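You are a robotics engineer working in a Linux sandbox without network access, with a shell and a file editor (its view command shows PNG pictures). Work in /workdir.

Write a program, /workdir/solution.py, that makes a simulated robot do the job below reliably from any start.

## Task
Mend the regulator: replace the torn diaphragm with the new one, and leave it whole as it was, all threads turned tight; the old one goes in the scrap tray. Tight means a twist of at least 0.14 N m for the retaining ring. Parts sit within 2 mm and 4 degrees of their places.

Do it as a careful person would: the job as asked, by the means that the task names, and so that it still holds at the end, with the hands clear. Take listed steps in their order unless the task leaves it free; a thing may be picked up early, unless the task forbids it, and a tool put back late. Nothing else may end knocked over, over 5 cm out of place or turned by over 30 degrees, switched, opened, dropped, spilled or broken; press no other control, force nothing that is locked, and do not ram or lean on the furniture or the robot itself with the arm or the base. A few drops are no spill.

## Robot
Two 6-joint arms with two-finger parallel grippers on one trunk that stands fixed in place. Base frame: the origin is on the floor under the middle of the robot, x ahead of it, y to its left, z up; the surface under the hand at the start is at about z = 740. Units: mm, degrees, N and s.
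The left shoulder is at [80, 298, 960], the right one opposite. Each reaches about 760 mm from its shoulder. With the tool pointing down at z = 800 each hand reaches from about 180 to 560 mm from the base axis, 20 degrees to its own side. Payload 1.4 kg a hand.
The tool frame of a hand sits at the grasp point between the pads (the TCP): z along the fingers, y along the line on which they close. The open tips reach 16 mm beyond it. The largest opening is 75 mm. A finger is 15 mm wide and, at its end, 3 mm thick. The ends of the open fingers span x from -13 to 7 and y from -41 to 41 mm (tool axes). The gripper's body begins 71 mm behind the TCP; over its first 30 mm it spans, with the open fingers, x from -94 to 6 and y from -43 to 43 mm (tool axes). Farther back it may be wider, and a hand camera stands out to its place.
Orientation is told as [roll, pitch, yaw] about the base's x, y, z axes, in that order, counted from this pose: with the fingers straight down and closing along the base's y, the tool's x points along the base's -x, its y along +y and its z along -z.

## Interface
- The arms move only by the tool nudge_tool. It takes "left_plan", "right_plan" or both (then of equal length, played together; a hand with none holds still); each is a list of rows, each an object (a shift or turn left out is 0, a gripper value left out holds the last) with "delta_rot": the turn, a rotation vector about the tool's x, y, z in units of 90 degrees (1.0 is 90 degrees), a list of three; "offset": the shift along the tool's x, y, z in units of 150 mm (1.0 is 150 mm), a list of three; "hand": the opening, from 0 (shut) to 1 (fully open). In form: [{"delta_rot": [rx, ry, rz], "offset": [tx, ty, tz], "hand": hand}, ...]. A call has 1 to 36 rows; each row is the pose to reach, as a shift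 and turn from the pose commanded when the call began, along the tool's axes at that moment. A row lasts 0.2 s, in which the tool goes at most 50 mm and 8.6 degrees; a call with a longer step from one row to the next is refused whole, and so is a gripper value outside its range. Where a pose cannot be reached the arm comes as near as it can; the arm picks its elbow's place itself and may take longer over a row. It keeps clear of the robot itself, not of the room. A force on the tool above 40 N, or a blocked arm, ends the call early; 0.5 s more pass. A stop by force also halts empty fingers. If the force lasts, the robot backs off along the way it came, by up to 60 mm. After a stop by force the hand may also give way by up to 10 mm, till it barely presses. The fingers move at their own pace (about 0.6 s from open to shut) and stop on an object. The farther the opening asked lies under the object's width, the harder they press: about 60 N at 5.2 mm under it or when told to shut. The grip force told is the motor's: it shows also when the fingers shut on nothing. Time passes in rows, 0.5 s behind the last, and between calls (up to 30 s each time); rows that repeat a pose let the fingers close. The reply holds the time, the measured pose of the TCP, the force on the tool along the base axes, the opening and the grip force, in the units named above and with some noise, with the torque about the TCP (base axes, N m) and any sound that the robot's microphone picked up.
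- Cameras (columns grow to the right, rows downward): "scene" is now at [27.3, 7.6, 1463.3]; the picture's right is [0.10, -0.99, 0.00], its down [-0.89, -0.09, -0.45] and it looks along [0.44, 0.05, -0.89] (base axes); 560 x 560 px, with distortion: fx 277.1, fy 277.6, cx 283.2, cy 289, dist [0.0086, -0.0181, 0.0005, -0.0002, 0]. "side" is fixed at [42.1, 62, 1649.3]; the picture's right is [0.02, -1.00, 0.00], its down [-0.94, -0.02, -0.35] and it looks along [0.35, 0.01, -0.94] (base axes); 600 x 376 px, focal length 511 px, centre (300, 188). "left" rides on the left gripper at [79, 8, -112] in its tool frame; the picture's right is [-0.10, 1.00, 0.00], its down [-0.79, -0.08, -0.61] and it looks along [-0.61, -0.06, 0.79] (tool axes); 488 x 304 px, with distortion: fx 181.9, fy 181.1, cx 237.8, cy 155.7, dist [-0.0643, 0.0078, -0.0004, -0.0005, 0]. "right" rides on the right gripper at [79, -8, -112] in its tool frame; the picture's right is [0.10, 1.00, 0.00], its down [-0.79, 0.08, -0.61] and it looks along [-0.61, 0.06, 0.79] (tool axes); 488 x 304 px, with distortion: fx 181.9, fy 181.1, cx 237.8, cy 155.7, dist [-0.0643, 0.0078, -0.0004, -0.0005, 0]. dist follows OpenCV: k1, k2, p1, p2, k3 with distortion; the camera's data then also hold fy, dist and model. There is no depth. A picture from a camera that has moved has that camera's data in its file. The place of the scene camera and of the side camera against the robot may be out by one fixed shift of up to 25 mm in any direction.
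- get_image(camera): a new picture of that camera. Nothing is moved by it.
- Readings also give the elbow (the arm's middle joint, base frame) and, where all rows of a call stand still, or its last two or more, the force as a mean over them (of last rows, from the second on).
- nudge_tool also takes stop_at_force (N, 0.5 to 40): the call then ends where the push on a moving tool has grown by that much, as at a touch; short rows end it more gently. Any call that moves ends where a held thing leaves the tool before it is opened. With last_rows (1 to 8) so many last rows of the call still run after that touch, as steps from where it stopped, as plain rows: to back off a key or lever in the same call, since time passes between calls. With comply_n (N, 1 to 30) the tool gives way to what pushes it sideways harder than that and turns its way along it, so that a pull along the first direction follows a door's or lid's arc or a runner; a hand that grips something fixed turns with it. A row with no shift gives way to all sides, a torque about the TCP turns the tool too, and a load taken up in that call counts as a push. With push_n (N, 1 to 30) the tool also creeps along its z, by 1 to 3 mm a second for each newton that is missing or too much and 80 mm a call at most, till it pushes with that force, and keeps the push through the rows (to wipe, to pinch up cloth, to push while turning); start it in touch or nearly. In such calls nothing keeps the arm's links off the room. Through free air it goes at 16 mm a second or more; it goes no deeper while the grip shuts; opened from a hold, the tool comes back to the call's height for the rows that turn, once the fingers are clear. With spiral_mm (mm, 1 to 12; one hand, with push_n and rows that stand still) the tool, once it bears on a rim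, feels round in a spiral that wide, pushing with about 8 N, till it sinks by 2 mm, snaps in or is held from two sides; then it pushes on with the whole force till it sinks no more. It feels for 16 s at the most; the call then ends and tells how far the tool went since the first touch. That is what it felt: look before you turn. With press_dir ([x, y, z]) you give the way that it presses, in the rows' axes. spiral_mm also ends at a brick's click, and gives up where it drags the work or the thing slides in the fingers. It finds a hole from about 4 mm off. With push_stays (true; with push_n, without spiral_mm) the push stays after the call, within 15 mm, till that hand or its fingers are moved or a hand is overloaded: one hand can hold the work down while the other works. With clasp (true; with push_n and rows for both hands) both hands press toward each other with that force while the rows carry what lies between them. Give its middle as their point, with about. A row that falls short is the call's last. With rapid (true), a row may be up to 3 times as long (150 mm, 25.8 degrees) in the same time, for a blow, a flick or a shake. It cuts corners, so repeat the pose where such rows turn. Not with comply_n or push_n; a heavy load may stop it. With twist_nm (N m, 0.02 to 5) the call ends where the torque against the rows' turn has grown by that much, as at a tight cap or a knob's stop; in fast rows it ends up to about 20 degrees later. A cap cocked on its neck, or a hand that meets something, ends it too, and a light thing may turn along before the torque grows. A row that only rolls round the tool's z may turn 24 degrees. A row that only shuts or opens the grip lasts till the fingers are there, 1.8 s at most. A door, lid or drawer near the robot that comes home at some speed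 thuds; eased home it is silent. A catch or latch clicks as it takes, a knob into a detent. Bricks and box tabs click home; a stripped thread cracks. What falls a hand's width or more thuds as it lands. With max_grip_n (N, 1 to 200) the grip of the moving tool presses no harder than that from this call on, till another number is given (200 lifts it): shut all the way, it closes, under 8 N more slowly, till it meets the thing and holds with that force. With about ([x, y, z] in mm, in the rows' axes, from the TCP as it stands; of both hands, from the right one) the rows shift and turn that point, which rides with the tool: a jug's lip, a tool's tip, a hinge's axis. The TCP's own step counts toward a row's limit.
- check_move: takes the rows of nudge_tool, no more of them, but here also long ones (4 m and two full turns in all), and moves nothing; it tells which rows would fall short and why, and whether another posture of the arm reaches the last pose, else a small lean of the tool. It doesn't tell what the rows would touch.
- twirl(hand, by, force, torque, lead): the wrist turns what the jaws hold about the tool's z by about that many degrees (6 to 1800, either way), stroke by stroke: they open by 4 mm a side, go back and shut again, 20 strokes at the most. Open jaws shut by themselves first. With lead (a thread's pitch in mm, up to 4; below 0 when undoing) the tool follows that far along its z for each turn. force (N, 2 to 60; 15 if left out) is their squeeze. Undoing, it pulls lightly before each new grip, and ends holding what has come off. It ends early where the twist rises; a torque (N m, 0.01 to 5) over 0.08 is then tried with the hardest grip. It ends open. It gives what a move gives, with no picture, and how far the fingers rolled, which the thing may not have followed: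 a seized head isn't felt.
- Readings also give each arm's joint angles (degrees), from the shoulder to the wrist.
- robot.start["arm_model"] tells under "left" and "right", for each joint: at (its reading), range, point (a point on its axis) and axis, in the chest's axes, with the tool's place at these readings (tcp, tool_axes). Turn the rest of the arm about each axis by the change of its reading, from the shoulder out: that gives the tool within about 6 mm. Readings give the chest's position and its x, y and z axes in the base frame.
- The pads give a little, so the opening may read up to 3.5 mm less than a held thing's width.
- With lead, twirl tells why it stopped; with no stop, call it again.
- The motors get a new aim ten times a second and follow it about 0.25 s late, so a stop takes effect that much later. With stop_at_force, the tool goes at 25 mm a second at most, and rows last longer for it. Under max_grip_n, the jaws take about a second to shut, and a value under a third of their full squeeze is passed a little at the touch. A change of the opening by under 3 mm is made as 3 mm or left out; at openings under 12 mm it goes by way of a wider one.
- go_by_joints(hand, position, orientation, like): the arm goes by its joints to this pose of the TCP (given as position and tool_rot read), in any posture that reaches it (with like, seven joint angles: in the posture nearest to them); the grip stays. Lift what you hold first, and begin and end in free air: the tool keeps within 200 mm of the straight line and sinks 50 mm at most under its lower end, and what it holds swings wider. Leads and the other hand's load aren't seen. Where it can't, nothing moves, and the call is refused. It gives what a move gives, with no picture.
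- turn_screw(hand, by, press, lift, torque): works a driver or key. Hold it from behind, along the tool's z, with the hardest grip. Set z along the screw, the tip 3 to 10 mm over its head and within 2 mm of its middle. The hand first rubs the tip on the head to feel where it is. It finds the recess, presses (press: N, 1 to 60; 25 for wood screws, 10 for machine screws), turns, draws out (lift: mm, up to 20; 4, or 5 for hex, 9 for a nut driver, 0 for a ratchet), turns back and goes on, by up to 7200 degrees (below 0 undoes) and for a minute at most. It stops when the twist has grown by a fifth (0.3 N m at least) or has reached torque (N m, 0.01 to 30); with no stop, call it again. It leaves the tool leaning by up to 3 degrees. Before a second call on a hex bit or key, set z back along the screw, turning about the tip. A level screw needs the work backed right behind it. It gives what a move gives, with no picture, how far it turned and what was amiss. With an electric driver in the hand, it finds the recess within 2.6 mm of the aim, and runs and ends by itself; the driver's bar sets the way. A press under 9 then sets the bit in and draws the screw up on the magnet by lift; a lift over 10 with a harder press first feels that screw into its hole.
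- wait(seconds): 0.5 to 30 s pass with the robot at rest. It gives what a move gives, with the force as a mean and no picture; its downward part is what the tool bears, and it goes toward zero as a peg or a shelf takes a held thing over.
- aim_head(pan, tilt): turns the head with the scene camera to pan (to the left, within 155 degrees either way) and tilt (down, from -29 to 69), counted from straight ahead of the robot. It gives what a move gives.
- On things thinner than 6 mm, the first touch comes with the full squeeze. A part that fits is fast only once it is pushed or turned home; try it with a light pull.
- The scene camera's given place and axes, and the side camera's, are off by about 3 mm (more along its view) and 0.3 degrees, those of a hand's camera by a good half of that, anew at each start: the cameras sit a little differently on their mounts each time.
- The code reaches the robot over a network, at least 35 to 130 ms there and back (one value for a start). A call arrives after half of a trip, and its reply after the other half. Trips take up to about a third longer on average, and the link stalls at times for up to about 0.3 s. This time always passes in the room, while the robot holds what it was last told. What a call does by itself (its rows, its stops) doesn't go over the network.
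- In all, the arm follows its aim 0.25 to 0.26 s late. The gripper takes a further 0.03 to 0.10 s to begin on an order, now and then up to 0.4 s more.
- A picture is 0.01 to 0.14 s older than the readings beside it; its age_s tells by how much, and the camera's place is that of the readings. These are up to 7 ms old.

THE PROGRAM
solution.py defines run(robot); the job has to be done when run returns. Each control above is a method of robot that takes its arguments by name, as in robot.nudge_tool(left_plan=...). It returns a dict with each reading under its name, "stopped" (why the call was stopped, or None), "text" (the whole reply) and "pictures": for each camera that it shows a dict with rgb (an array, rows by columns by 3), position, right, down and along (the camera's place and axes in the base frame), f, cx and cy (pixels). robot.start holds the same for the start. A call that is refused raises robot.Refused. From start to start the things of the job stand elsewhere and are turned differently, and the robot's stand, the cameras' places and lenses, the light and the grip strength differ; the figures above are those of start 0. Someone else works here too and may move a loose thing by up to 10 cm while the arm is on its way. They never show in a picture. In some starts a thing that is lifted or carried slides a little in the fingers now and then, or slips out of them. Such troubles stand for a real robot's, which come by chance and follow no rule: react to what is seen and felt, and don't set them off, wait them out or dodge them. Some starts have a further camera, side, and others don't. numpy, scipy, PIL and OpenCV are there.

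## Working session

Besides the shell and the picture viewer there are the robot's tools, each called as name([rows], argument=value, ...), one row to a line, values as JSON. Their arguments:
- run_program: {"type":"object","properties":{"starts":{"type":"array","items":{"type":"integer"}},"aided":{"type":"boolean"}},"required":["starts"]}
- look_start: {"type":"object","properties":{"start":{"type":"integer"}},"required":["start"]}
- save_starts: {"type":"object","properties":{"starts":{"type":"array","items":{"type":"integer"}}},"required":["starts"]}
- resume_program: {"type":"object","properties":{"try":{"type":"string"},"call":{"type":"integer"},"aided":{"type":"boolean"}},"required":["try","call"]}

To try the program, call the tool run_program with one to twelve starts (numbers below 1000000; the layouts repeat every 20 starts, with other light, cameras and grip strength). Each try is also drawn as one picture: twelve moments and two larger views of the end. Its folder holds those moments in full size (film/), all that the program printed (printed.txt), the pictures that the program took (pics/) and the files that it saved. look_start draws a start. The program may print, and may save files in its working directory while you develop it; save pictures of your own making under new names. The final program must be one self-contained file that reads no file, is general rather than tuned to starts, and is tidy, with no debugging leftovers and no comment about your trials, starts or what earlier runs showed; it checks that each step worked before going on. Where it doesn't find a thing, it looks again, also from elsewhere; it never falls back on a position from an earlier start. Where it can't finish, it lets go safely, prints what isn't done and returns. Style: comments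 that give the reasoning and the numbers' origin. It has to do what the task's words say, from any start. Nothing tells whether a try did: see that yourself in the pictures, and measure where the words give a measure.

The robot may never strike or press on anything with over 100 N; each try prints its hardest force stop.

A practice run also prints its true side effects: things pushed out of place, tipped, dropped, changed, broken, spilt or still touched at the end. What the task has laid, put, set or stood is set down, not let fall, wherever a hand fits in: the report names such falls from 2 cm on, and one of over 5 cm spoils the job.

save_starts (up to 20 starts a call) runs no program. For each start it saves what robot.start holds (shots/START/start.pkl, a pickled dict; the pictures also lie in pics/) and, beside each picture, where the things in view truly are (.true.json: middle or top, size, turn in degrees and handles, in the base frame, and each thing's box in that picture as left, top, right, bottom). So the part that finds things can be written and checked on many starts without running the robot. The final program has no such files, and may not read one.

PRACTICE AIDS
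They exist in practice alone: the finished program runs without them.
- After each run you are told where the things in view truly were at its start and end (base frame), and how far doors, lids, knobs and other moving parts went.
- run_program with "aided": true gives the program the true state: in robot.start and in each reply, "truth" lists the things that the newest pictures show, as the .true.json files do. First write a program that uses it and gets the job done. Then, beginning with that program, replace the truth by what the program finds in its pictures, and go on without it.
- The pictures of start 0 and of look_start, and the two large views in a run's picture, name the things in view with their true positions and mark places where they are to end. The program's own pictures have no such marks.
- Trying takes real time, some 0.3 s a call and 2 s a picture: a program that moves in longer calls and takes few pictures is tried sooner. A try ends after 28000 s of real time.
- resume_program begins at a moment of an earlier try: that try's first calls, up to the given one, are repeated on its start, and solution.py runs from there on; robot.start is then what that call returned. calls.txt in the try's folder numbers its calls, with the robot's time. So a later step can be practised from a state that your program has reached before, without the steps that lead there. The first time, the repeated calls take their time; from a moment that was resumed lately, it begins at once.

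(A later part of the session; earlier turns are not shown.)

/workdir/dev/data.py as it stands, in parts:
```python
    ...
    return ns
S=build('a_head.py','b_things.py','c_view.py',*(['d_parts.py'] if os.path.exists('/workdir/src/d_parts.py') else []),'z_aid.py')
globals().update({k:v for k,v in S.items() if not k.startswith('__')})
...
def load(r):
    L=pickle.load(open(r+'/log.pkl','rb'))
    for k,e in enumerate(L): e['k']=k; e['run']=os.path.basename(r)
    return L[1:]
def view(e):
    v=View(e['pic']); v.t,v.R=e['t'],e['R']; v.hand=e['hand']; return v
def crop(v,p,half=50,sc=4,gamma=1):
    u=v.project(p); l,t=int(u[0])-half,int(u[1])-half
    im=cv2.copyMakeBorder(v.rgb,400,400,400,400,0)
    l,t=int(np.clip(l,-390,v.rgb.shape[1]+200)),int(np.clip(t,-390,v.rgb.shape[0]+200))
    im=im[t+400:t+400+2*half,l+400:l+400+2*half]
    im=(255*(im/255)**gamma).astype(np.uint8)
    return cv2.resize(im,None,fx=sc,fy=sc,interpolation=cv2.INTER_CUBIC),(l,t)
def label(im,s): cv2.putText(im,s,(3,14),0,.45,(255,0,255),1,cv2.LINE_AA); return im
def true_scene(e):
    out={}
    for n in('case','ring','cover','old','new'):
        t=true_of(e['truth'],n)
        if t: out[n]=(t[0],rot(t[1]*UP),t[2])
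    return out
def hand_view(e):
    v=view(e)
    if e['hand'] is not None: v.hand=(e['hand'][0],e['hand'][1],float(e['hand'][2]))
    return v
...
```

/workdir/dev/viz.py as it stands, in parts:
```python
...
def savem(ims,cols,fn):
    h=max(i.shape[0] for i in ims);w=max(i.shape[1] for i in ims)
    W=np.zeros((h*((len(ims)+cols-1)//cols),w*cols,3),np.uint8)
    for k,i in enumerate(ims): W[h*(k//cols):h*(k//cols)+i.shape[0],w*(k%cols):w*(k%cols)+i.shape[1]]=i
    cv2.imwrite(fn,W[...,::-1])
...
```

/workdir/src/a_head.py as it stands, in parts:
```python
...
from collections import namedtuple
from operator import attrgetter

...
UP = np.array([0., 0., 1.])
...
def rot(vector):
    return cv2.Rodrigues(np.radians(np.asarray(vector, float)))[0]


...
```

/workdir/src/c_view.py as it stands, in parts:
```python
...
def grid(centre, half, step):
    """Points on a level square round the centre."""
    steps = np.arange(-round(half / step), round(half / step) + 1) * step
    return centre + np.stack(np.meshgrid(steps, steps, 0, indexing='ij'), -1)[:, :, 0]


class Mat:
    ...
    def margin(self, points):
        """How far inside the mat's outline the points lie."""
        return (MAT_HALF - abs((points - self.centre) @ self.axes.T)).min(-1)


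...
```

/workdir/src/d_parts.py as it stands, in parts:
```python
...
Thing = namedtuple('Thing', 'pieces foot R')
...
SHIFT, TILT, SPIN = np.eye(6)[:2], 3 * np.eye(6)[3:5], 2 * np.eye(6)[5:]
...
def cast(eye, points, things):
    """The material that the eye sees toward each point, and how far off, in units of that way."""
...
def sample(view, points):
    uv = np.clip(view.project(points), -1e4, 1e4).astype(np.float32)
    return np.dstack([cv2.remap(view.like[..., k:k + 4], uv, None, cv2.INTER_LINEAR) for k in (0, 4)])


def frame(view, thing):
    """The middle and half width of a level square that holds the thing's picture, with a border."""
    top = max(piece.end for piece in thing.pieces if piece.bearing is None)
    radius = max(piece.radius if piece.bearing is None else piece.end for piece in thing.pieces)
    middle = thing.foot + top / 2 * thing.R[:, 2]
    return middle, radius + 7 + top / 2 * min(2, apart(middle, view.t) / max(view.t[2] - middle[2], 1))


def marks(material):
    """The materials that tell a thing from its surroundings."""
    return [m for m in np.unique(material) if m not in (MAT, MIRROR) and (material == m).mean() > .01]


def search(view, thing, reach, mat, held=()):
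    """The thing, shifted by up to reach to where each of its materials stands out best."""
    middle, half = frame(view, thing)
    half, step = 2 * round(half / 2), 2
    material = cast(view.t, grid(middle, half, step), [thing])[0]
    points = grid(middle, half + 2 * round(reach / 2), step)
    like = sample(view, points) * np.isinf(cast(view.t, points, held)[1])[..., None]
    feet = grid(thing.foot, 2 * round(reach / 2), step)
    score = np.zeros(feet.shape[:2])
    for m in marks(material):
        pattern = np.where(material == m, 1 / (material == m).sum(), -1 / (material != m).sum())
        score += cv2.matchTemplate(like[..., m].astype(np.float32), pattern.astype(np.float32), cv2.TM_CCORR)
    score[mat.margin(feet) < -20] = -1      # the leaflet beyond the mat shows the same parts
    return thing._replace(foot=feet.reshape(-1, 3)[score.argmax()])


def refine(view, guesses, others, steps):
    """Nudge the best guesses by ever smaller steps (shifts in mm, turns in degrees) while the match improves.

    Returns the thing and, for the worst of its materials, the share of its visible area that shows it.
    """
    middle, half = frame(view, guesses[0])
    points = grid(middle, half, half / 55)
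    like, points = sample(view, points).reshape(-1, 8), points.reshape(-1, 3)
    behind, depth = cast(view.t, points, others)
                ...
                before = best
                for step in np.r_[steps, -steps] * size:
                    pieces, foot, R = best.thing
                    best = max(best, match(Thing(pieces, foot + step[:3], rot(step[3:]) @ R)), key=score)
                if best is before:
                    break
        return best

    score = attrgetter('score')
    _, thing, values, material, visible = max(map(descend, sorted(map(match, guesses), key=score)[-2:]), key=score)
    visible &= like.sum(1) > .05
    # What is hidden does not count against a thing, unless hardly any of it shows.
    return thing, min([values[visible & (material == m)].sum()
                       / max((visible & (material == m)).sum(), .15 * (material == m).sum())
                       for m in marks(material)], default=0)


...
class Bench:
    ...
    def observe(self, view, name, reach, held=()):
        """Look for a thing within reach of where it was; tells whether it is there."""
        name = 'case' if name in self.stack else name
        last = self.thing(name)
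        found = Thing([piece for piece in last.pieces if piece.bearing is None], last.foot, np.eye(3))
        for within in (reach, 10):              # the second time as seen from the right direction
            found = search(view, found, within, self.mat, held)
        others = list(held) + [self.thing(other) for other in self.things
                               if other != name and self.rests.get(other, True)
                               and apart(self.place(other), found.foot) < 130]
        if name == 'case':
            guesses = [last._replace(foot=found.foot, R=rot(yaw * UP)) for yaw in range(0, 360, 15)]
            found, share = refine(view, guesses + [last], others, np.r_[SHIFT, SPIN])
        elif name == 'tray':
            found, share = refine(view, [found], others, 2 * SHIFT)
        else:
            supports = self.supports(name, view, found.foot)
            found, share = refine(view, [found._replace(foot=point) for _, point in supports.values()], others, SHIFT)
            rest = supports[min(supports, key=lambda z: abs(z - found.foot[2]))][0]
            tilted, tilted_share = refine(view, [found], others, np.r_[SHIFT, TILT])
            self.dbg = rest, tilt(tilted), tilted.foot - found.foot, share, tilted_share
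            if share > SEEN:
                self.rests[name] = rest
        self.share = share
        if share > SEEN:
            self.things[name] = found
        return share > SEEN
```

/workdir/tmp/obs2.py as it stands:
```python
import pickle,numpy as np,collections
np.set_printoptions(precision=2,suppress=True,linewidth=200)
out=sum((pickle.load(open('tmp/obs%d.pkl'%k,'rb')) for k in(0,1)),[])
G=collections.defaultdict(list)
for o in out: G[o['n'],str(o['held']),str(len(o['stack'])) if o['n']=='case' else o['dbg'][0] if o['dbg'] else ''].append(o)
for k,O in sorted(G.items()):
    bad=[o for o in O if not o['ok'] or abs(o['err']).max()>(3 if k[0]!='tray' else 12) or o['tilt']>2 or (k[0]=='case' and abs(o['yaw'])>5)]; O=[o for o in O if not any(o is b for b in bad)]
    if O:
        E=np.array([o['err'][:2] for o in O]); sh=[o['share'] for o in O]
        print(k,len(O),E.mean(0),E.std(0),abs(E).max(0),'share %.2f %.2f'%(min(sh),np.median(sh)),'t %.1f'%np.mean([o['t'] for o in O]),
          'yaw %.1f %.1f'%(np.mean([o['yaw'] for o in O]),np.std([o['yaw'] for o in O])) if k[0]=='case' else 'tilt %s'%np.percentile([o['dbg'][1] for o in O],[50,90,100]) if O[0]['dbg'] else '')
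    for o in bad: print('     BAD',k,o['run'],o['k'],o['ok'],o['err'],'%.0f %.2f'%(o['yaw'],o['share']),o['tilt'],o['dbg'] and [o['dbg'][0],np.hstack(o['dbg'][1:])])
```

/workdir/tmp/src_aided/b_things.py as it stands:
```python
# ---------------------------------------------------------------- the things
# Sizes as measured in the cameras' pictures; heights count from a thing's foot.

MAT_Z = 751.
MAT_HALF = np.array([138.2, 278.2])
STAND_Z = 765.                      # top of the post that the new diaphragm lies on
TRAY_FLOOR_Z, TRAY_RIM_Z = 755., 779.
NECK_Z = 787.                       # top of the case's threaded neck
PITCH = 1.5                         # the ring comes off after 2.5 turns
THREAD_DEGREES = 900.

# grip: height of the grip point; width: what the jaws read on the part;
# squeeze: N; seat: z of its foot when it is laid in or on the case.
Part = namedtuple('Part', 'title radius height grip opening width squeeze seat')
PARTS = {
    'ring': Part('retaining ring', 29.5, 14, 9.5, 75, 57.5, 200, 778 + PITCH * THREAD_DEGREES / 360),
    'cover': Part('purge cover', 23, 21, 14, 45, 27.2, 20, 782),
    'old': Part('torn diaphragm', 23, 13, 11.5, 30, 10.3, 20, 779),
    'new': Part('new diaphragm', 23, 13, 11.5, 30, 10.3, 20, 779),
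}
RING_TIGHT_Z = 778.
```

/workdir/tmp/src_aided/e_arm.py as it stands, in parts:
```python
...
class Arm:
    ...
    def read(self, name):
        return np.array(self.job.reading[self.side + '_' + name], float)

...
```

View /workdir/start0/pics/000_scene.png

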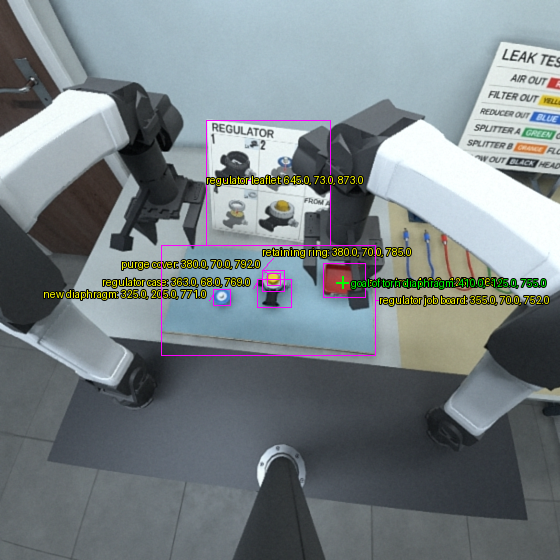

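```bash
cd /workdir; cat dev/viz.py; ls runs/020_start25; cat runs/020_start25/printed.txt | cut -c1-220 | tail -75; (python tmp/obs.py 0 & python tmp/obs.py 1; wait); python tmp/obs2.py | cut -c1-220
```

```text
import pickle,numpy as np,cv2
from scipy.spatial.transform import Rotation as Rot
np.set_printoptions(precision=2,suppress=True,linewidth=170)
def campose(p): return np.array(p['position'],float),np.array([p['right'],p['down'],p['along']],float).T
def proj(p,X,pose=None):
    t,R=pose or campose(p)
    c=(np.atleast_2d(X)-t)@R
    x,y=c[:,0]/c[:,2],c[:,1]/c[:,2]
    k1,k2,p1,p2,k3=p.get('dist',[0]*5)
    r2=x*x+y*y;g=1+k1*r2+k2*r2*r2+k3*r2**3
    uv=np.stack([p['cx']+p['f']*(x*g+2*p1*x*y+p2*(r2+2*x*x)),p['cy']+p.get('fy',p['f'])*(y*g+p1*(r2+2*y*y)+2*p2*x*y)],1)
    uv[(c[:,2]<5)|(r2>4.5)]=np.nan
    return uv
def circ(c,r,n=60):
    a=np.linspace(0,2*np.pi,n,endpoint=False)
    return np.asarray(c,float)+r*np.stack([np.cos(a),np.sin(a),0*a],1)
def draw(im,uv,sc,col=(255,0,255),off=(0,0)):
    for u,v in uv:
        if np.isfinite(u) and abs(u)<3000 and abs(v)<3000: cv2.circle(im,(int(round(((u-off[0]+.5)*sc-.5)*4)),int(round(((v-off[1]+.5)*sc-.5)*4))),3,col,-1,cv2.LINE_AA,2)
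def big(p,sc): return cv2.resize(np.ascontiguousarray(p['rgb']),None,fx=sc,fy=sc,interpolation=cv2.INTER_CUBIC)
def savem(ims,cols,fn):
    h=max(i.shape[0] for i in ims);w=max(i.shape[1] for i in ims)
    W=np.zeros((h*((len(ims)+cols-1)//cols),w*cols,3),np.uint8)
    for k,i in enumerate(ims): W[h*(k//cols):h*(k//cols)+i.shape[0],w*(k%cols):w*(k%cols)+i.shape[1]]=i
    cv2.imwrite(fn,W[...,::-1])
def truth(s):
    import json,glob
    seen={}
    for f in glob.glob(f'/workdir/shots/{s%20}/pics/*.true.json'):
        for o in json.load(open(f))['things']: seen[o['name']]=o
    return seen
def rays(p,uv,pose=None):
    t,R=pose or campose(p)
    K=np.array([[p['f'],0,p['cx']],[0,p.get('fy',p['f']),p['cy']],[0,0,1]])
    n=cv2.undistortPointsIter(np.asarray(uv,float).reshape(-1,1,2),K,np.asarray(p.get('dist',[0]*5),float),None,None,(3,50,1e-9)).reshape(-1,2)
    return t,np.c_[n,np.ones(len(n))]@R.T
def onplane(p,uv,v,ax=2,pose=None):
    t,d=rays(p,uv,pose); return t+d*((v-t[ax])/d[:,ax])[:,None]
def toolpose(r,h): return np.array(r[h+'_position']),Rot.from_euler('xyz',r[h+'_tool_rot'],degrees=True).as_matrix()@np.diag([-1.,1,-1])
def incam(e):
    p,R=toolpose(e['reading'],e['cam']);t,C=campose(e['pic']);return R.T@(t-p),R.T@C
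def tri(obs):
    A=np.zeros((3,3));b=np.zeros(3)
    for t,d in obs:
        d=d.ravel()/np.linalg.norm(d);M=np.eye(3)-np.outer(d,d);A+=M;b+=M@t
    return np.linalg.solve(A,b)
calls.txt
film
film.png
log.pkl
pics
printed.txt
solution.py
  grasp cover    t161 #25 left [474.74  16.53 793.39] aim [-0.26  0.53 -2.58] yaw -34 F [-2.4  1.9  0.5] T [ 0.   -0.03 -0.03] w 27.2 17.0
   held cover [ -2.41  -0.53 -11.59] tilt 0 edges 104
  let go cover   t168 #26 left [499.07 202.32 760.16] aim [-0.12 -0.02 -2.41] yaw -13 F [-0.5 -0.6  4. ] T [-0.06  0.    0.02] w 27.2 16.7
  lies cover mat (array([497., 202., 751.]), 147.0, 0)
put the torn diaphragm in the scrap tray 172.6
  grasp old      t197 #33 right [475.36  16.21 789.66] aim [ 0.36  0.21 -0.81] yaw 38 F [2.  1.1 2.7] T [0.   0.09 0.03] w 10.4 16.5
   held old [ -1.7    2.31 -10.71] tilt 1 edges 122
  let go old     t204 #34 right [ 511.93 -177.89  763.9 ] aim [ 0.21 -0.59 -1.81] yaw 16 F [-0.2 -0.1  3.8] T [-0.05  0.03 -0.02] w 9.9 29.7
  lies old tray (array([ 512., -175.,  755.]), 104.0, 0)
put the new diaphragm in 207.6
  grasp new      t224 #37 left [426.01 155.65 776.05] aim [ 1.01  0.65 -0.43] yaw -22 F [ 0.2 -0.1  0. ] T [-0.03 -0.02 -0.01] w 10.1 16.8
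   held new [ -0.4    0.49 -11.37] tilt 0 edges 129
   held new [ -0.75   0.23 -11.67] tilt 1 edges 118
   held new [ -0.32   0.01 -12.52] tilt 2 edges 127
  let go new     t254 #40 left [475.93  17.35 792.98] aim [1.01 0.57 1.48] yaw -34 F [ 0.7 -0.4  4.4] T [-0.01 -0.05  0.04] w 10.1 17.7
   MOVED new [476.03  17.92 784.51] (array([475.,  17., 776.]), 166.0, 16)
  lies new None (array([475.,  17., 776.]), 166.0, 16)
   MOVED new [475.  17. 776.] (array([475.,  17., 776.]), 166.0, 16)
   MOVED new [475.  17. 776.] (array([475.,  17., 776.]), 166.0, 16)
  grasp new      t268 #43 left [475.12  16.   789.21] aim [ 0.12 -1.    1.74] yaw -34 F [-0.7  0.8  2.3] T [ 0.   -0.05  0.01] w 9.9 30.7
   held new [ -0.89  -1.72 -16.42] tilt 13 edges 129
   held new [ -1.48  -1.84 -16.63] tilt 14 edges 128
  let go new     t276 #45 left [476.03  19.07 796.09] aim [-0.04  0.44  0.47] yaw -34 F [ 2.3 -1.8 -0.3] T [-0.01  0.01  0.01] w 9.9 30.8
   MOVED new [473.19  18.87 786.6 ] (array([475.,  17., 772.]), 167.0, 20)
  lies new None (array([475.,  17., 772.]), 167.0, 20)
   MOVED new [475.  17. 772.] (array([475.,  17., 772.]), 167.0, 20)
   MOVED new [475.  17. 772.] (array([475.,  17., 772.]), 167.0, 20)
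  grasp new      t289 #48 left [476.38  13.97 787.73] aim [ 1.38 -3.03  4.26] yaw -34 F [-0.7 -0.1  5.8] T [ 0.05 -0.01  0.  ] w 10.3 19.0
   held new [ -1.94   2.95 -10.15] tilt 1 edges 130
   held new [ -3.73   2.02 -11.09] tilt 0 edges 110
  let go new     t298 #50 left [477.9   16.07 788.85] aim [ 0.58  0.3  -1.23] yaw -34 F [ 0.2 -0.4  3.2] T [ 0.01 -0.04  0.04] w 10.1 18.4
  lies new case (array([473.,  17., 779.]), 163.0, 0)
put the purge cover back 302.4
  grasp cover    t314 #53 left [497.41 202.67 763.85] aim [ 0.41  0.67 -1.12] yaw -12 F [ 1.8 -0.1  1.3] T [-0.03  0.05  0.02] w 27.2 17.1
   held cover [  2.16  -1.64 -13.28] tilt 0 edges 137
   held cover [  1.73  -1.54 -13.48] tilt 1 edges 136
   held cover [  2.5   -1.37 -14.23] tilt 1 edges 135
  let go cover   t350 #56 left [471.15  18.43 794.42] aim [ 0.65  1.04 -1.8 ] yaw -34 F [-2.   1.7  1.2] T [ 0.05  0.01 -0.02] w 27.2 16.3
  lies cover case (array([473.,  17., 782.]), 125.0, 0)
set the ring on the neck 353.6
  grasp ring     t364 #59 left [367.75  36.61 757.94] aim [ 0.75  0.61 -2.53] yaw -41 F [0.  0.2 0.5] T [0.   0.01 0.03] w 57.6 57.9
   held ring [-0.61 -0.77 -7.3 ] tilt 0 edges 136
   held ring [-0.99 -1.14 -8.47] tilt 0 edges 146
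  let go ring    t376 #61 left [474.26  17.14 790.31] aim [ 0.29 -1.01  0.09] yaw -34 F [0.5 0.7 0. ] T [0.01 0.   0.01] w 57.6 57.9
  lies ring case (array([473.,  17., 782.]), 39.0, 0)
turn the ring tight 379.6
  grasp ring     t388 #63 left [473.18  17.25 785.6 ] aim [ 0.18  0.25 -1.87] yaw 54 F [ 1.8 -1.7  0.4] T [ 0.04  0.09 -0.02] w 57.6 57.8
  twist 0.06     t393 #63 left [470.8   15.84 782.61] aim [-2.38 -1.4  -2.98] yaw -122 F [-4.8  3.6  8.2] T [-0.07 -0.1   0.06] w 57.6 57.6
  case turned -2.0 [472.  19. 751.] true rel (99.0, (array([471.84,  18.98, 751.  ]), 124.0, 0))
  grasp ring     t403 #65 left [472.15  19.13 786.36] aim [ 0.15  0.13 -1.11] yaw 54 F [-0.2  0.  -0.1] T [0.   0.04 0.03] w 57.4 58.1
  twist 0.05     t408 #65 left [470.12  16.76 783.94] aim [-2.02 -2.37 -2.42] yaw -122 F [ 2.5 -1.   8.3] T [0.06 0.12 0.05] w 57.4 58.2
  case turned -1.0 [472.  17. 751.] true rel (-77.0, (array([472.06,  17.17, 751.  ]), 123.0, 0))
  grasp ring     t419 #67 left [472.11  17.33 787.28] aim [ 0.11  0.33 -0.19] yaw 53 F [ 1.4 -1.   1.5] T [0.07 0.05 0.01] w 57.6 57.9
  twist -0.04    t424 #67 left [471.03  16.16 784.85] aim [-1.08 -1.17 -2.43] yaw -122 F [ 2.2 -0.9  8.8] T [-0.12 -0.06 -0.04] w 57.6 57.8
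  case turned -2.0 [471.  17. 751.] true rel (109.0, (array([471.53,  17.54, 751.  ]), 121.0, 0))
  grasp ring     t434 #69 left [469.92  17.11 787.48] aim [-1.08  0.11  0.01] yaw 54 F [-1.6  0.2 -0.4] T [-0.03  0.01  0.02] w 57.8 57.9
  twist 0.03     t439 #69 left [468.81  17.09 784.44] aim [-1.11 -0.01 -3.03] yaw -122 F [-2.5  1.2  8.8] T [ 0.01 -0.05  0.03] w 57.8 57.5
  case turned -1.0 [470.  18. 751.] true rel (-66.0, (array([470.77,  17.72, 751.  ]), 120.0, 0))
  grasp ring     t450 #71 left [470.17  17.83 787.04] aim [ 0.17 -0.17 -0.44] yaw 53 F [-1.7  0.4  1. ] T [ 0.03 -0.01  0.03] w 58.0 58.3
  twist 0.01     t454 #71 left [468.71  17.22 784.85] aim [-1.45 -0.61 -2.19] yaw -78 F [-2.4  0.9  9.1] T [0.01 0.01 0.01] w 58.0 57.7
  case turned 0.0 [470.  18. 751.] true rel (162.0, (array([470.77,  17.72, 751.  ]), 120.0, 0))
  grasp ring     t466 #73 left [470.03  18.4  785.55] aim [ 0.03  0.4  -1.92] yaw 53 F [-1.4 -0.2 -0.4] T [0.02 0.05 0.02] w 57.8 58.0
  twist 0.00     t469 #73 left [467.36  19.26 777.77] aim [-2.67  0.86 -7.78] yaw 42 F [ 1.6 -1.2 24.9] T [0.18 0.15 0.  ] w 57.8 58.3
  twist -0.01    t471 #73 left [467.37  18.88 778.13] aim [-2.66  0.47 -7.43] yaw 32 F [ 0.8 -0.6 23.3] T [ 0.14  0.11 -0.01] w 57.8 58.1
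  twist -0.02    t473 #73 left [467.01  18.27 777.92] aim [-3.02 -0.13 -7.64] yaw 21 F [ 0.2  0.2 24.1] T [-0.03 -0.08 -0.02] w 57.8 57.8
  twist 0.01     t474 #73 left [466.49  18.24 777.56] aim [-3.53 -0.16 -7.99] yaw 10 F [ 1.  -0.4 23.3] T [0.07 0.07 0.01] w 57.8 57.3
  twist 0.08     t476 #73 left [466.89  18.8  777.72] aim [-3.14  0.4  -7.83] yaw -1 F [ 0.3 -0.8 23.9] T [0.15 0.03 0.08] w 57.8 58.4
  twist 0.09     t477 #73 left [467.01  17.73 778.26] aim [-3.02 -0.67 -7.29] yaw -11 F [-0.1 -0.9 23.1] T [0.09 0.02 0.09] w 57.8 57.9
  twist 0.18     t479 #73 left [466.99  18.16 778.17] aim [-3.03 -0.24 -7.39] yaw -22 F [-1.4 -0.6 23.5] T [0.03 0.03 0.18] w 57.8 58.4
  twist 0.23     t481 #73 left [465.84  18.23 777.57] aim [-4.19 -0.17 -7.98] yaw -32 F [ 0.4 -1.5 23.5] T [0.09 0.04 0.23] w 57.8 58.2
  twist 0.28     t482 #73 left [466.5   18.69 777.87] aim [-3.53  0.29 -7.68] yaw -44 F [-1.5 -0.3 23.9] T [0.   0.04 0.28] w 57.8 57.5
  case turned -29.0 [469.  20. 751.] true rel (93.0, (array([469.7 ,  19.96, 751.  ]), 91.0, 0))
set the regulator straight 486.8
  grasp ring     t492 #75 left [469.23  20.48 786.94] aim [ 0.23  0.48 -0.53] yaw 11 F [-0.2  0.   0.1] T [-0.02 -0.04 -0.01] w 57.6 58.2
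  case turned -91.0 [468.  23. 751.] true rel (93.0, (array([468.,  22., 751.]), 0.0, 0))
('case', 'None', '1') 29 [-0.77 -0.27] [0.61 0.67] [1.78 1.57] share 0.72 0.78 t 0.3 yaw 0.6 0.9
('case', 'None', '2') 24 [-0.75 -0.42] [0.5  0.61] [1.98 2.06] share 0.73 0.83 t 0.4 yaw -0.6 0.8
('case', 'None', '3') 123 [-0.47 -0.16] [0.74 0.66] [2.7  1.71] share 0.53 0.77 t 0.5 yaw -0.3 1.9
     BAD ('case', 'None', '3') 020_start27 9 True [0.27 1.38 0.  ] 6 0.78 0 None
     BAD ('case', 'None', '3') 020_start27 54 True [-0.66  0.88  0.  ] 6 0.79 0 None
     BAD ('case', 'None', '3') 020_start25 66 True [-1.25 -0.05  0.  ] 6 0.73 0 None
('case', 'cover', '1') 11 [-0.94 -0.14] [0.58 0.85] [1.74 1.74] share 0.52 0.63 t 0.3 yaw -0.5 1.4
     BAD ('case', 'cover', '1') 019_start18 40 False [10.74 28.06  0.  ] 75 0.04 0 None
     BAD ('case', 'cover', '1') 020_start20 45 False [-28.24 -42.26   0.  ] 19 0.00 0 None
     BAD ('case', 'cover', '1') 020_start20 46 False [26.34 -7.11  0.  ] -115 0.02 0 None
     BAD ('case', 'cover', '1') 020_start20 47 False [57.96  1.54  0.  ] -57 0.00 0 None
     BAD ('case', 'cover', '1') 020_start24 46 False [-5.38 42.86  0.  ] -72 0.00 0 None
     BAD ('case', 'cover', '1') 020_start27 41 False [  6.87 -53.16   0.  ] 177 0.00 0 None
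     BAD ('case', 'cover', '1') 020_start29 45 False [-13.4    4.98   0.  ] -116 0.00 0 None
     BAD ('case', 'cover', '1') 020_start32 44 False [ 24.59 -19.94   0.  ] 103 0.00 0 None
     BAD ('case', 'cover', '1') 019_start2 45 False [ 14.22 -17.78   0.  ] -11 0.00 0 None
     BAD ('case', 'cover', '1') 020_start23 46 False [-16.82 -28.41   0.  ] 15 0.00 0 None
     BAD ('case', 'cover', '1') 020_start25 55 False [ 33.75 -21.9    0.  ] -84 0.00 0 None
     BAD ('case', 'cover', '1') 020_start25 56 False [ 22.3  -34.32   0.  ] 101 0.05 0 None
     BAD ('case', 'cover', '1') 020_start28 41 False [ 7.71 -3.42  0.  ] 34 0.00 0 None
     BAD ('case', 'cover', '1') 020_start30 39 False [47.48 18.95  0.  ] -98 0.21 0 None
     BAD ('case', 'cover', '1') 020_start30 40 False [30.57  1.56  0.  ] -83 0.00 0 None
     BAD ('case', 'cover', '1') 020_start30 41 False [-7.2  25.14  0.  ] -84 0.24 0 None
     BAD ('case', 'cover', '1') 020_start37 44 False [-28.26 -24.23   0.  ] -178 0.00 0 None
('case', 'new', '0') 2 [ 0.51 -0.59] [0.4  0.92] [0.91 1.51] share 0.75 0.80 t 0.3 yaw -3.5 1.0
     BAD ('case', 'new', '0') 019_start18 34 True [-28.5   4.    0. ] -130 0.66 0 None
     BAD ('case', 'new', '0') 019_start18 35 True [-34.12   3.31   0.  ] -129 0.61 0 None
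     BAD ('case', 'new', '0') 020_start20 38 True [-25.09 -25.58   0.  ] -150 0.62 0 None
     BAD ('case', 'new', '0') 020_start20 39 True [-25.61 -25.16   0.  ] -149 0.62 0 None
     BAD ('case', 'new', '0') 020_start24 40 True [-25.15  24.53   0.  ] -158 0.59 0 None
     BAD ('case', 'new', '0') 020_start24 41 True [-29.97  25.33   0.  ] -158 0.59 0 None
     BAD ('case', 'new', '0') 020_start27 34 True [-14.8   11.83   0.  ] -128 0.64 0 None
     BAD ('case', 'new', '0') 020_start27 35 True [-28.62  14.73   0.  ] -128 0.59 0 None
     BAD ('case', 'new', '0') 020_start27 36 True [-27.61  12.33   0.  ] -126 0.59 0 None
     BAD ('case', 'new', '0') 020_start29 38 True [-25.59  -0.19   0.  ] 119 0.71 0 None
     BAD ('case', 'new', '0') 020_start29 39 True [-31.92 -19.35   0.  ] -150 0.63 0 None
     BAD ('case', 'new', '0') 020_start29 40 True [-28.85 -20.93   0.  ] -148 0.63 0 None
     BAD ('case', 'new', '0') 020_start32 38 True [-27.01 -23.83   0.  ] -179 0.61 0 None
     BAD ('case', 'new', '0') 020_start32 39 True [-28.18 -23.03   0.  ] 177 0.61 0 None
     BAD ('case', 'new', '0') 019_start2 38 True [-25.77 -26.93   0.  ] -178 0.61 0 None
     BAD ('case', 'new', '0') 019_start2 39 True [-28.45 -24.51   0.  ] 176 0.61 0 None
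     BAD ('case', 'new', '0') 020_start23 41 True [-4.04 -2.81  0.  ] 3 0.83 0 None
     BAD ('case', 'new', '0') 020_start25 39 True [-6.35 -0.25  0.  ] 9 0.74 0 None
     BAD ('case', 'new', '0') 020_start25 40 True [-4.27  0.52  0.  ] 3 0.76 0 None
     BAD ('case', 'new', '0') 020_start25 44 True [-5.68  0.08  0.  ] 7 0.71 0 None
     BAD ('case', 'new', '0') 020_start25 45 True [-7.78 -0.81  0.  ] 10 0.68 0 None
     BAD ('case', 'new', '0') 020_start25 49 True [ 1.01 -0.6   0.  ] -5 0.80 0 None
     BAD ('case', 'new', '0') 020_start25 50 True [-4.42 -2.19  0.  ] -3 0.75 0 None
     BAD ('case', 'new', '0') 020_start28 34 True [-26.08 -23.47   0.  ] -148 0.62 0 None
     BAD ('case', 'new', '0') 020_start28 35 True [-30.09 -21.26   0.  ] -152 0.60 0 None
     BAD ('case', 'new', '0') 020_start28 36 True [-29.07 -21.71   0.  ] -152 0.62 0 None
     BAD ('case', 'new', '0') 020_start30 34 True [-26.33  10.87   0.  ] -128 0.63 0 None
     BAD ('case', 'new', '0') 020_start30 35 True [-30.49   8.42   0.  ] -128 0.58 0 None
     BAD ('case', 'new', '0') 020_start37 38 True [-27.66 -24.92   0.  ] 178 0.62 0 None
     BAD ('case', 'new', '0') 020_start37 39 True [-31.53 -21.62   0.  ] 172 0.62 0 None
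('case', 'ring', '2') 28 [-1.14 -0.16] [0.56 0.57] [2.22 1.38] share 0.66 0.81 t 0.4 yaw -0.3 0.7
('cover', 'None', 'case') 12 [ 0.69 -0.13] [0.49 0.37] [1.33 0.73] share 0.95 0.95 t 0.1 tilt [10.19 10.78 10.81]
('cover', 'None', 'mat') 39 [0.2  0.16] [0.68 0.57] [1.7  1.16] share 0.90 0.93 t 0.1 tilt [6.91 8.14 9.78]
('new', 'None', 'case') 12 [ 0.44 -0.02] [0.2  0.66] [0.95 1.31] share 0.85 0.89 t 0.1 tilt [5.85 8.34 9.59]
     BAD ('new', 'None', 'case') 020_start25 41 True [ 3.26 -0.02  3.  ] -166 0.83 16 ['case', array([14.86,  1.75, -1.25,  0.  ,  0.83,  0.9 ])]
     BAD ('new', 'None', 'case') 020_start25 42 True [ 3.39 -0.34  3.  ] -166 0.83 16 ['case', array([15.43,  1.75, -1.25,  0.  ,  0.83,  0.9 ])]
     BAD ('new', 'None', 'case') 020_start25 43 True [ 3.9  -0.07  3.  ] -166 0.80 16 ['case', array([15.43,  1.75, -1.  ,  0.  ,  0.8 ,  0.88])]
     BAD ('new', 'None', 'case') 020_start25 46 True [3.08 1.23 7.  ] -167 0.87 20 ['case', array([14.92,  1.  , -0.25,  0.  ,  0.87,  0.86])]
     BAD ('new', 'None', 'case') 020_start25 47 True [2.96 1.18 7.  ] -167 0.87 20 ['case', array([14.85,  1.  ,  0.  ,  0.  ,  0.87,  0.84])]
     BAD ('new', 'None', 'case') 020_start25 48 True [3.22 1.01 7.  ] -167 0.83 20 ['case', array([14.2 ,  1.5 , -0.25,  0.  ,  0.83,  0.84])]
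('new', 'None', 'stand') 24 [-0.31 -0.19] [0.32 0.44] [0.84 0.91] share 0.74 0.88 t 0.1 tilt [3.75 5.02 6.05]
('old', 'None', 'tray') 12 [ 0.14 -0.59] [0.45 0.55] [1.06 1.42] share 0.83 0.86 t 0.1 tilt [2.12 2.97 3.35]
('ring', 'None', 'case') 11 [-0.39 -0.33] [0.57 0.89] [1.22 1.87] share 0.75 0.84 t 0.1 tilt [1.5  2.12 3.  ]
('ring', 'None', 'mat') 33 [ 0.04 -0.1 ] [0.88 0.83] [1.89 2.86] share 0.48 0.78 t 0.1 tilt [ 3.    4.92 27.57]
     BAD ('ring', 'None', 'mat') 019_start2 23 True [-0.74  4.06  0.  ] -56 0.83 0 ['mat', array([ 2.37, -0.25,  0.5 ,  0.  ,  0.83,  0.84])]
     BAD ('ring', 'None', 'mat') 019_start2 47 True [-0.46  3.33  0.  ] -56 0.75 0 ['mat', array([2.7 , 0.  , 0.  , 0.  , 0.75, 0.76])]
     BAD ('ring', 'None', 'mat') 020_start37 23 True [-0.47  3.24  0.  ] -55 0.77 0 ['mat', array([ 3.18, -0.25,  0.5 ,  0.  ,  0.77,  0.79])]
('tray', 'None', '') 12 [ 2.06 -4.51] [1.45 3.08] [4.16 6.65] share 0.77 0.80 t 0.0 
('tray', 'old', '') 12 [ 1.4  -4.74] [2.4 2.6] [4.93 6.82] share 0.76 0.81 t 0.0 
```

```bash
cd /workdir; cat > tmp/v1.py <<'E'
import sys; sys.path.insert(0,'/workdir/dev')
from data import *
ims=[]
for run,ks in (('020_start20',(38,39,45,46,47)),('020_start27',(34,35,40,41)),('020_start30',(34,39,41))):
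    L={e['k']:e for e in load('/workdir/runs/'+run)}
    for k in ks:
        e=L[k]; v=hand_view(e); sc=true_scene(e)
        im,o=crop(v,sc['case'][0]+25*UP,half=65,sc=3,gamma=.7)
        ims.append(label(im,'%s %d %s z%.0f'%(run[4:],k,e['held'],sc[e['held']][0][2] if e['held'] else 0)))
savem(ims,4,'tmp/a.png')
E
python tmp/v1.py
```

```text
(no output)
```

View /workdir/tmp/a.png

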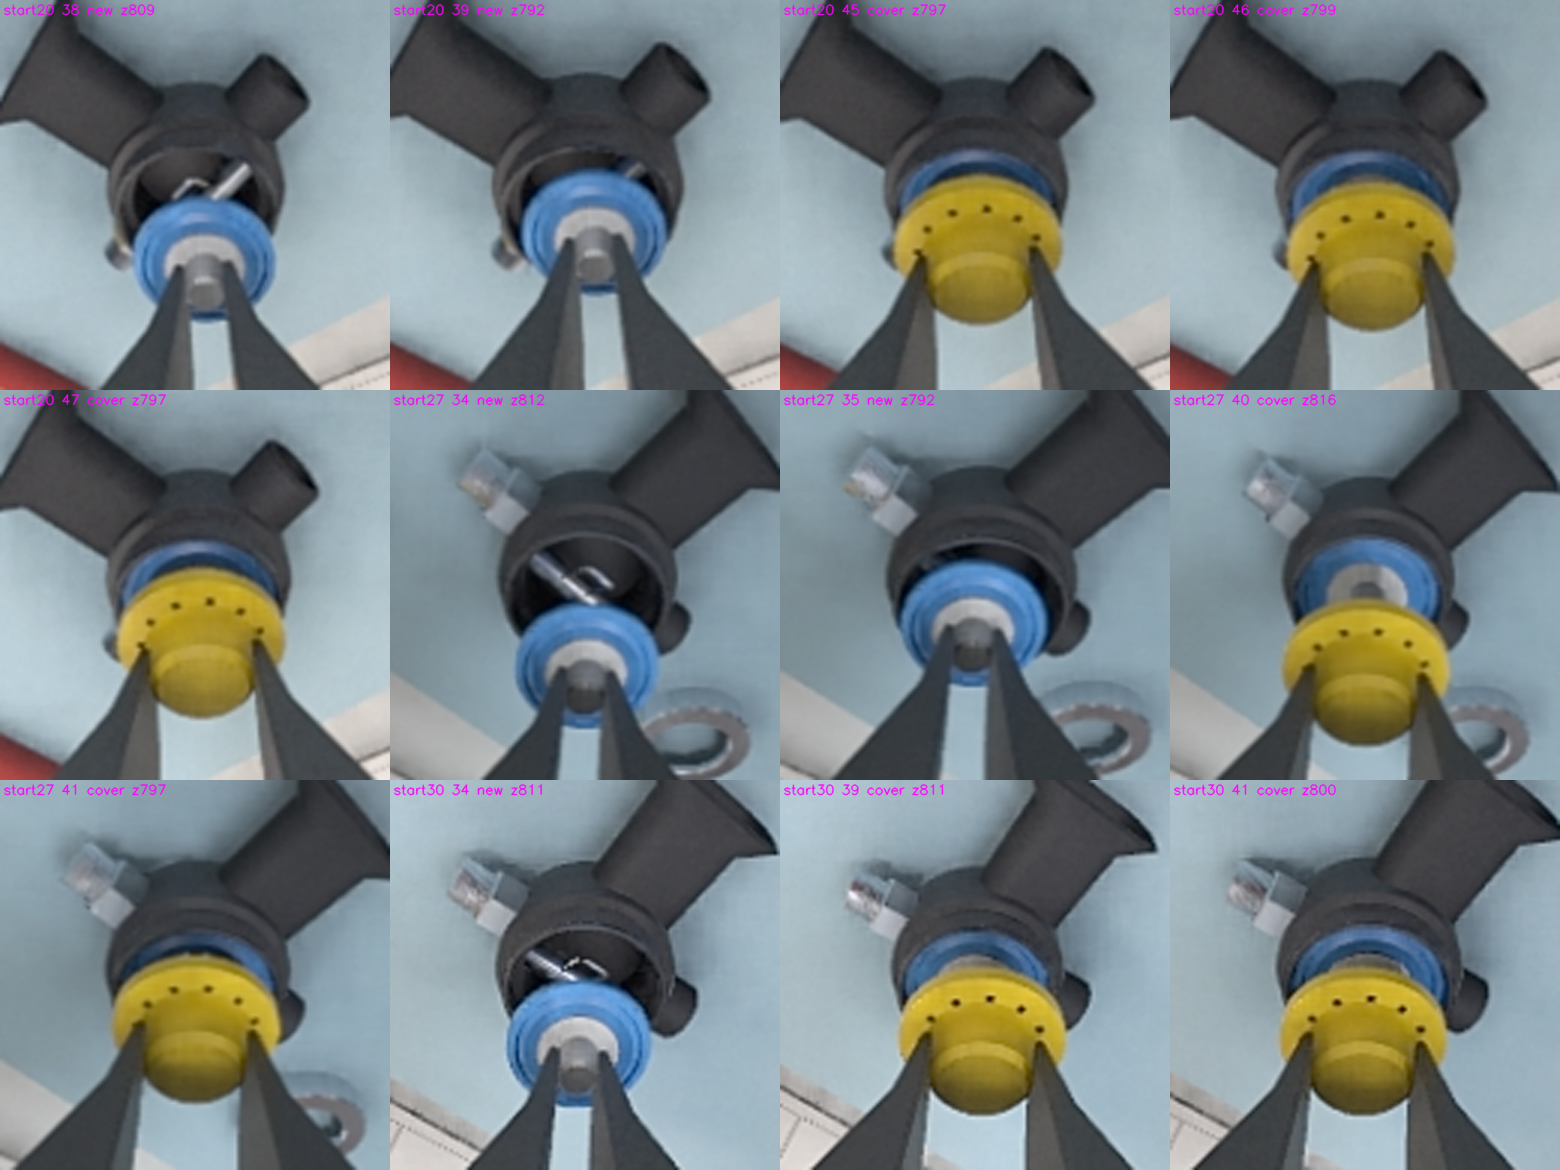

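```bash
cd /workdir; python - <<'E'
s=open('src/d_parts.py').read()
a=s.index('def search('); b=s.index('def refine(')
s=s[:a]+'''def search(view, poses, reach, mat, held=()):
    """Of a thing in these poses, each shifted by up to reach, the one whose materials stand out best."""
    middle, half = frame(view, poses[0])
    half, reach, step = 2 * round(half / 2), 2 * round(reach / 2), 2
    points, feet = grid(middle, half + reach, step), grid(poses[0].foot, reach, step)
    like = sample(view, points)
    like[np.isfinite(cast(view.t, points, held)[1]) | (like.sum(2) == 0)] = .3      # what is hidden may be anything
    found = []
    for thing in poses:
        material = cast(view.t, grid(middle, half, step), [thing])[0]
        # The leaflet beyond the mat shows the same parts.
        score = np.where(mat.margin(feet) < -20, -9., 0)
        for m in marks(material):
            pattern = np.where(material == m, 1 / (material == m).sum(), -1 / (material != m).sum())
            score += cv2.matchTemplate(np.float32(like[..., m]), np.float32(pattern), cv2.TM_CCORR)
        found.append((score.max(), thing._replace(foot=feet.reshape(-1, 3)[score.argmax()])))
    return max(found, key=itemgetter(0))[1]


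'''+s[b:]
s=s.replace('''    # What is hidden does not count against a thing, unless hardly any of it shows.
    return thing, min([values[visible & (material == m)].sum()
                       / max((visible & (material == m)).sum(), .15 * (material == m).sum())
                       for m in marks(material)], default=0)
''','''    shown = [m for m in marks(material) if visible[material == m].mean() > .25]
    return thing, min([values[visible & (material == m)].mean() for m in shown], default=0)
''')
s=s.replace("score = attrgetter('score')","score = itemgetter(0)")
s=s.replace('''        found = Thing([piece for piece in last.pieces if piece.bearing is None], last.foot, np.eye(3))
        for within in (reach, 10):              # the second time as seen from the right direction
            found = search(view, found, within, self.mat, held)
''','''        found = last
        for within in (reach, 10):              # the second time as seen from the right direction
            yaws = range(0, 360, 15) if name == 'case' else [0]
            found = search(view, [found._replace(R=rot(yaw * UP)) for yaw in yaws], within, self.mat, held)
''')
s=s.replace('''            guesses = [last._replace(foot=found.foot, R=rot(yaw * UP)) for yaw in range(0, 360, 15)]
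            found, share = refine(view, guesses + [last], others, np.r_[SHIFT, SPIN])''','''            found, share = refine(view, [found, last], others, np.r_[SHIFT, SPIN])''')
open('src/d_parts.py','w').write(s)
s=open('src/a_head.py').read().replace('attrgetter','itemgetter'); open('src/a_head.py','w').write(s)
E
(python tmp/obs.py 0 & python tmp/obs.py 1; wait); python tmp/obs2.py | cut -c1-200
```

```text
('case', 'None', '1') 29 [-0.76 -0.26] [0.59 0.68] [1.78 1.57] share 0.72 0.78 t 0.5 yaw 0.6 1.0
('case', 'None', '2') 24 [-0.68 -0.39] [0.49 0.7 ] [1.98 2.06] share 0.73 0.83 t 0.6 yaw -0.5 0.9
('case', 'None', '3') 123 [-0.48 -0.16] [0.73 0.65] [2.7  1.71] share 0.53 0.77 t 0.7 yaw -0.3 1.8
     BAD ('case', 'None', '3') 020_start27 9 True [0.8  1.54 0.  ] 6 0.77 0 None
     BAD ('case', 'None', '3') 020_start27 54 True [-0.84  1.06  0.  ] 6 0.79 0 None
     BAD ('case', 'None', '3') 020_start25 66 True [-1.25 -0.05  0.  ] 6 0.73 0 None
('case', 'cover', '1') 25 [-0.72 -0.01] [0.56 0.73] [1.78 1.74] share 0.48 0.72 t 0.5 yaw -0.4 1.6
     BAD ('case', 'cover', '1') 020_start27 41 False [  6.87 -53.16   0.  ] 177 0.44 0 None
     BAD ('case', 'cover', '1') 020_start32 44 False [ 24.59 -19.94   0.  ] 103 0.27 0 None
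     BAD ('case', 'cover', '1') 020_start25 55 True [ 1.02 -0.88  0.  ] -5 0.87 0 None
('case', 'new', '0') 26 [-0.66 -0.11] [0.72 0.8 ] [1.82 1.62] share 0.75 0.87 t 0.3 yaw -0.3 1.7
     BAD ('case', 'new', '0') 020_start25 39 True [ 0.75 -0.34  0.  ] -6 0.87 0 None
     BAD ('case', 'new', '0') 020_start25 40 True [1.24 0.5  0.  ] -6 0.83 0 None
     BAD ('case', 'new', '0') 020_start25 44 True [ 0.69 -0.21  0.  ] -6 0.81 0 None
     BAD ('case', 'new', '0') 020_start25 45 True [0.82 0.22 0.  ] -6 0.84 0 None
     BAD ('case', 'new', '0') 020_start25 49 True [ 1.21 -0.45  0.  ] -5 0.80 0 None
     BAD ('case', 'new', '0') 020_start25 50 True [ 0.74 -0.63  0.  ] -6 0.85 0 None
('case', 'ring', '2') 28 [-1.15 -0.13] [0.59 0.58] [2.22 1.38] share 0.66 0.81 t 0.6 yaw -0.3 0.8
('cover', 'None', 'case') 12 [ 0.71 -0.12] [0.51 0.38] [1.38 0.73] share 0.95 0.95 t 0.1 tilt [10.19 10.78 10.81]
('cover', 'None', 'mat') 39 [0.2  0.16] [0.68 0.57] [1.7  1.16] share 0.90 0.93 t 0.1 tilt [6.91 8.14 9.78]
('new', 'None', 'case') 12 [ 0.44 -0.02] [0.2  0.66] [0.95 1.31] share 0.85 0.89 t 0.1 tilt [5.85 8.34 9.59]
     BAD ('new', 'None', 'case') 020_start25 41 True [ 3.26 -0.02  3.  ] -166 0.83 16 ['case', array([14.86,  1.75, -1.25,  0.  ,  0.83,  0.9 ])]
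     BAD ('new', 'None', 'case') 020_start25 42 True [ 3.8  -0.38  3.  ] -166 0.83 16 ['case', array([15.43,  1.25, -1.25,  0.  ,  0.83,  0.9 ])]
     BAD ('new', 'None', 'case') 020_start25 43 True [ 3.9  -0.07  3.  ] -166 0.80 16 ['case', array([15.43,  1.75, -1.  ,  0.  ,  0.8 ,  0.88])]
     BAD ('new', 'None', 'case') 020_start25 46 True [3.08 1.23 7.  ] -167 0.87 20 ['case', array([14.92,  1.  , -0.25,  0.  ,  0.87,  0.86])]
     BAD ('new', 'None', 'case') 020_start25 47 True [2.96 1.18 7.  ] -167 0.87 20 ['case', array([14.85,  1.  ,  0.  ,  0.  ,  0.87,  0.84])]
     BAD ('new', 'None', 'case') 020_start25 48 True [3.22 1.01 7.  ] -167 0.83 20 ['case', array([14.2 ,  1.5 , -0.25,  0.  ,  0.83,  0.84])]
('new', 'None', 'stand') 24 [-0.31 -0.19] [0.32 0.44] [0.84 0.91] share 0.74 0.88 t 0.1 tilt [3.75 5.02 6.05]
('old', 'None', 'tray') 12 [ 0.14 -0.59] [0.45 0.55] [1.06 1.42] share 0.83 0.86 t 0.1 tilt [2.12 2.97 3.35]
('ring', 'None', 'case') 11 [-0.39 -0.33] [0.57 0.89] [1.22 1.87] share 0.75 0.84 t 0.1 tilt [1.5  2.12 3.  ]
('ring', 'None', 'mat') 33 [ 0.04 -0.1 ] [0.88 0.83] [1.89 2.86] share 0.48 0.78 t 0.1 tilt [ 3.    4.92 27.57]
     BAD ('ring', 'None', 'mat') 019_start2 23 True [-0.74  4.06  0.  ] -56 0.83 0 ['mat', array([ 2.37, -0.25,  0.5 ,  0.  ,  0.83,  0.84])]
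     BAD ('ring', 'None', 'mat') 019_start2 47 True [-0.46  3.33  0.  ] -56 0.75 0 ['mat', array([2.7 , 0.  , 0.  , 0.  , 0.75, 0.76])]
     BAD ('ring', 'None', 'mat') 020_start37 23 True [-0.47  3.24  0.  ] -55 0.77 0 ['mat', array([ 3.18, -0.25,  0.5 ,  0.  ,  0.77,  0.79])]
('tray', 'None', '') 12 [ 1.95 -4.44] [1.51 3.02] [3.98 7.07] share 0.76 0.79 t 0.0 
('tray', 'old', '') 12 [ 2.04 -4.97] [2.34 2.6 ] [5.52 7.36] share 0.75 0.79 t 0.0 
```

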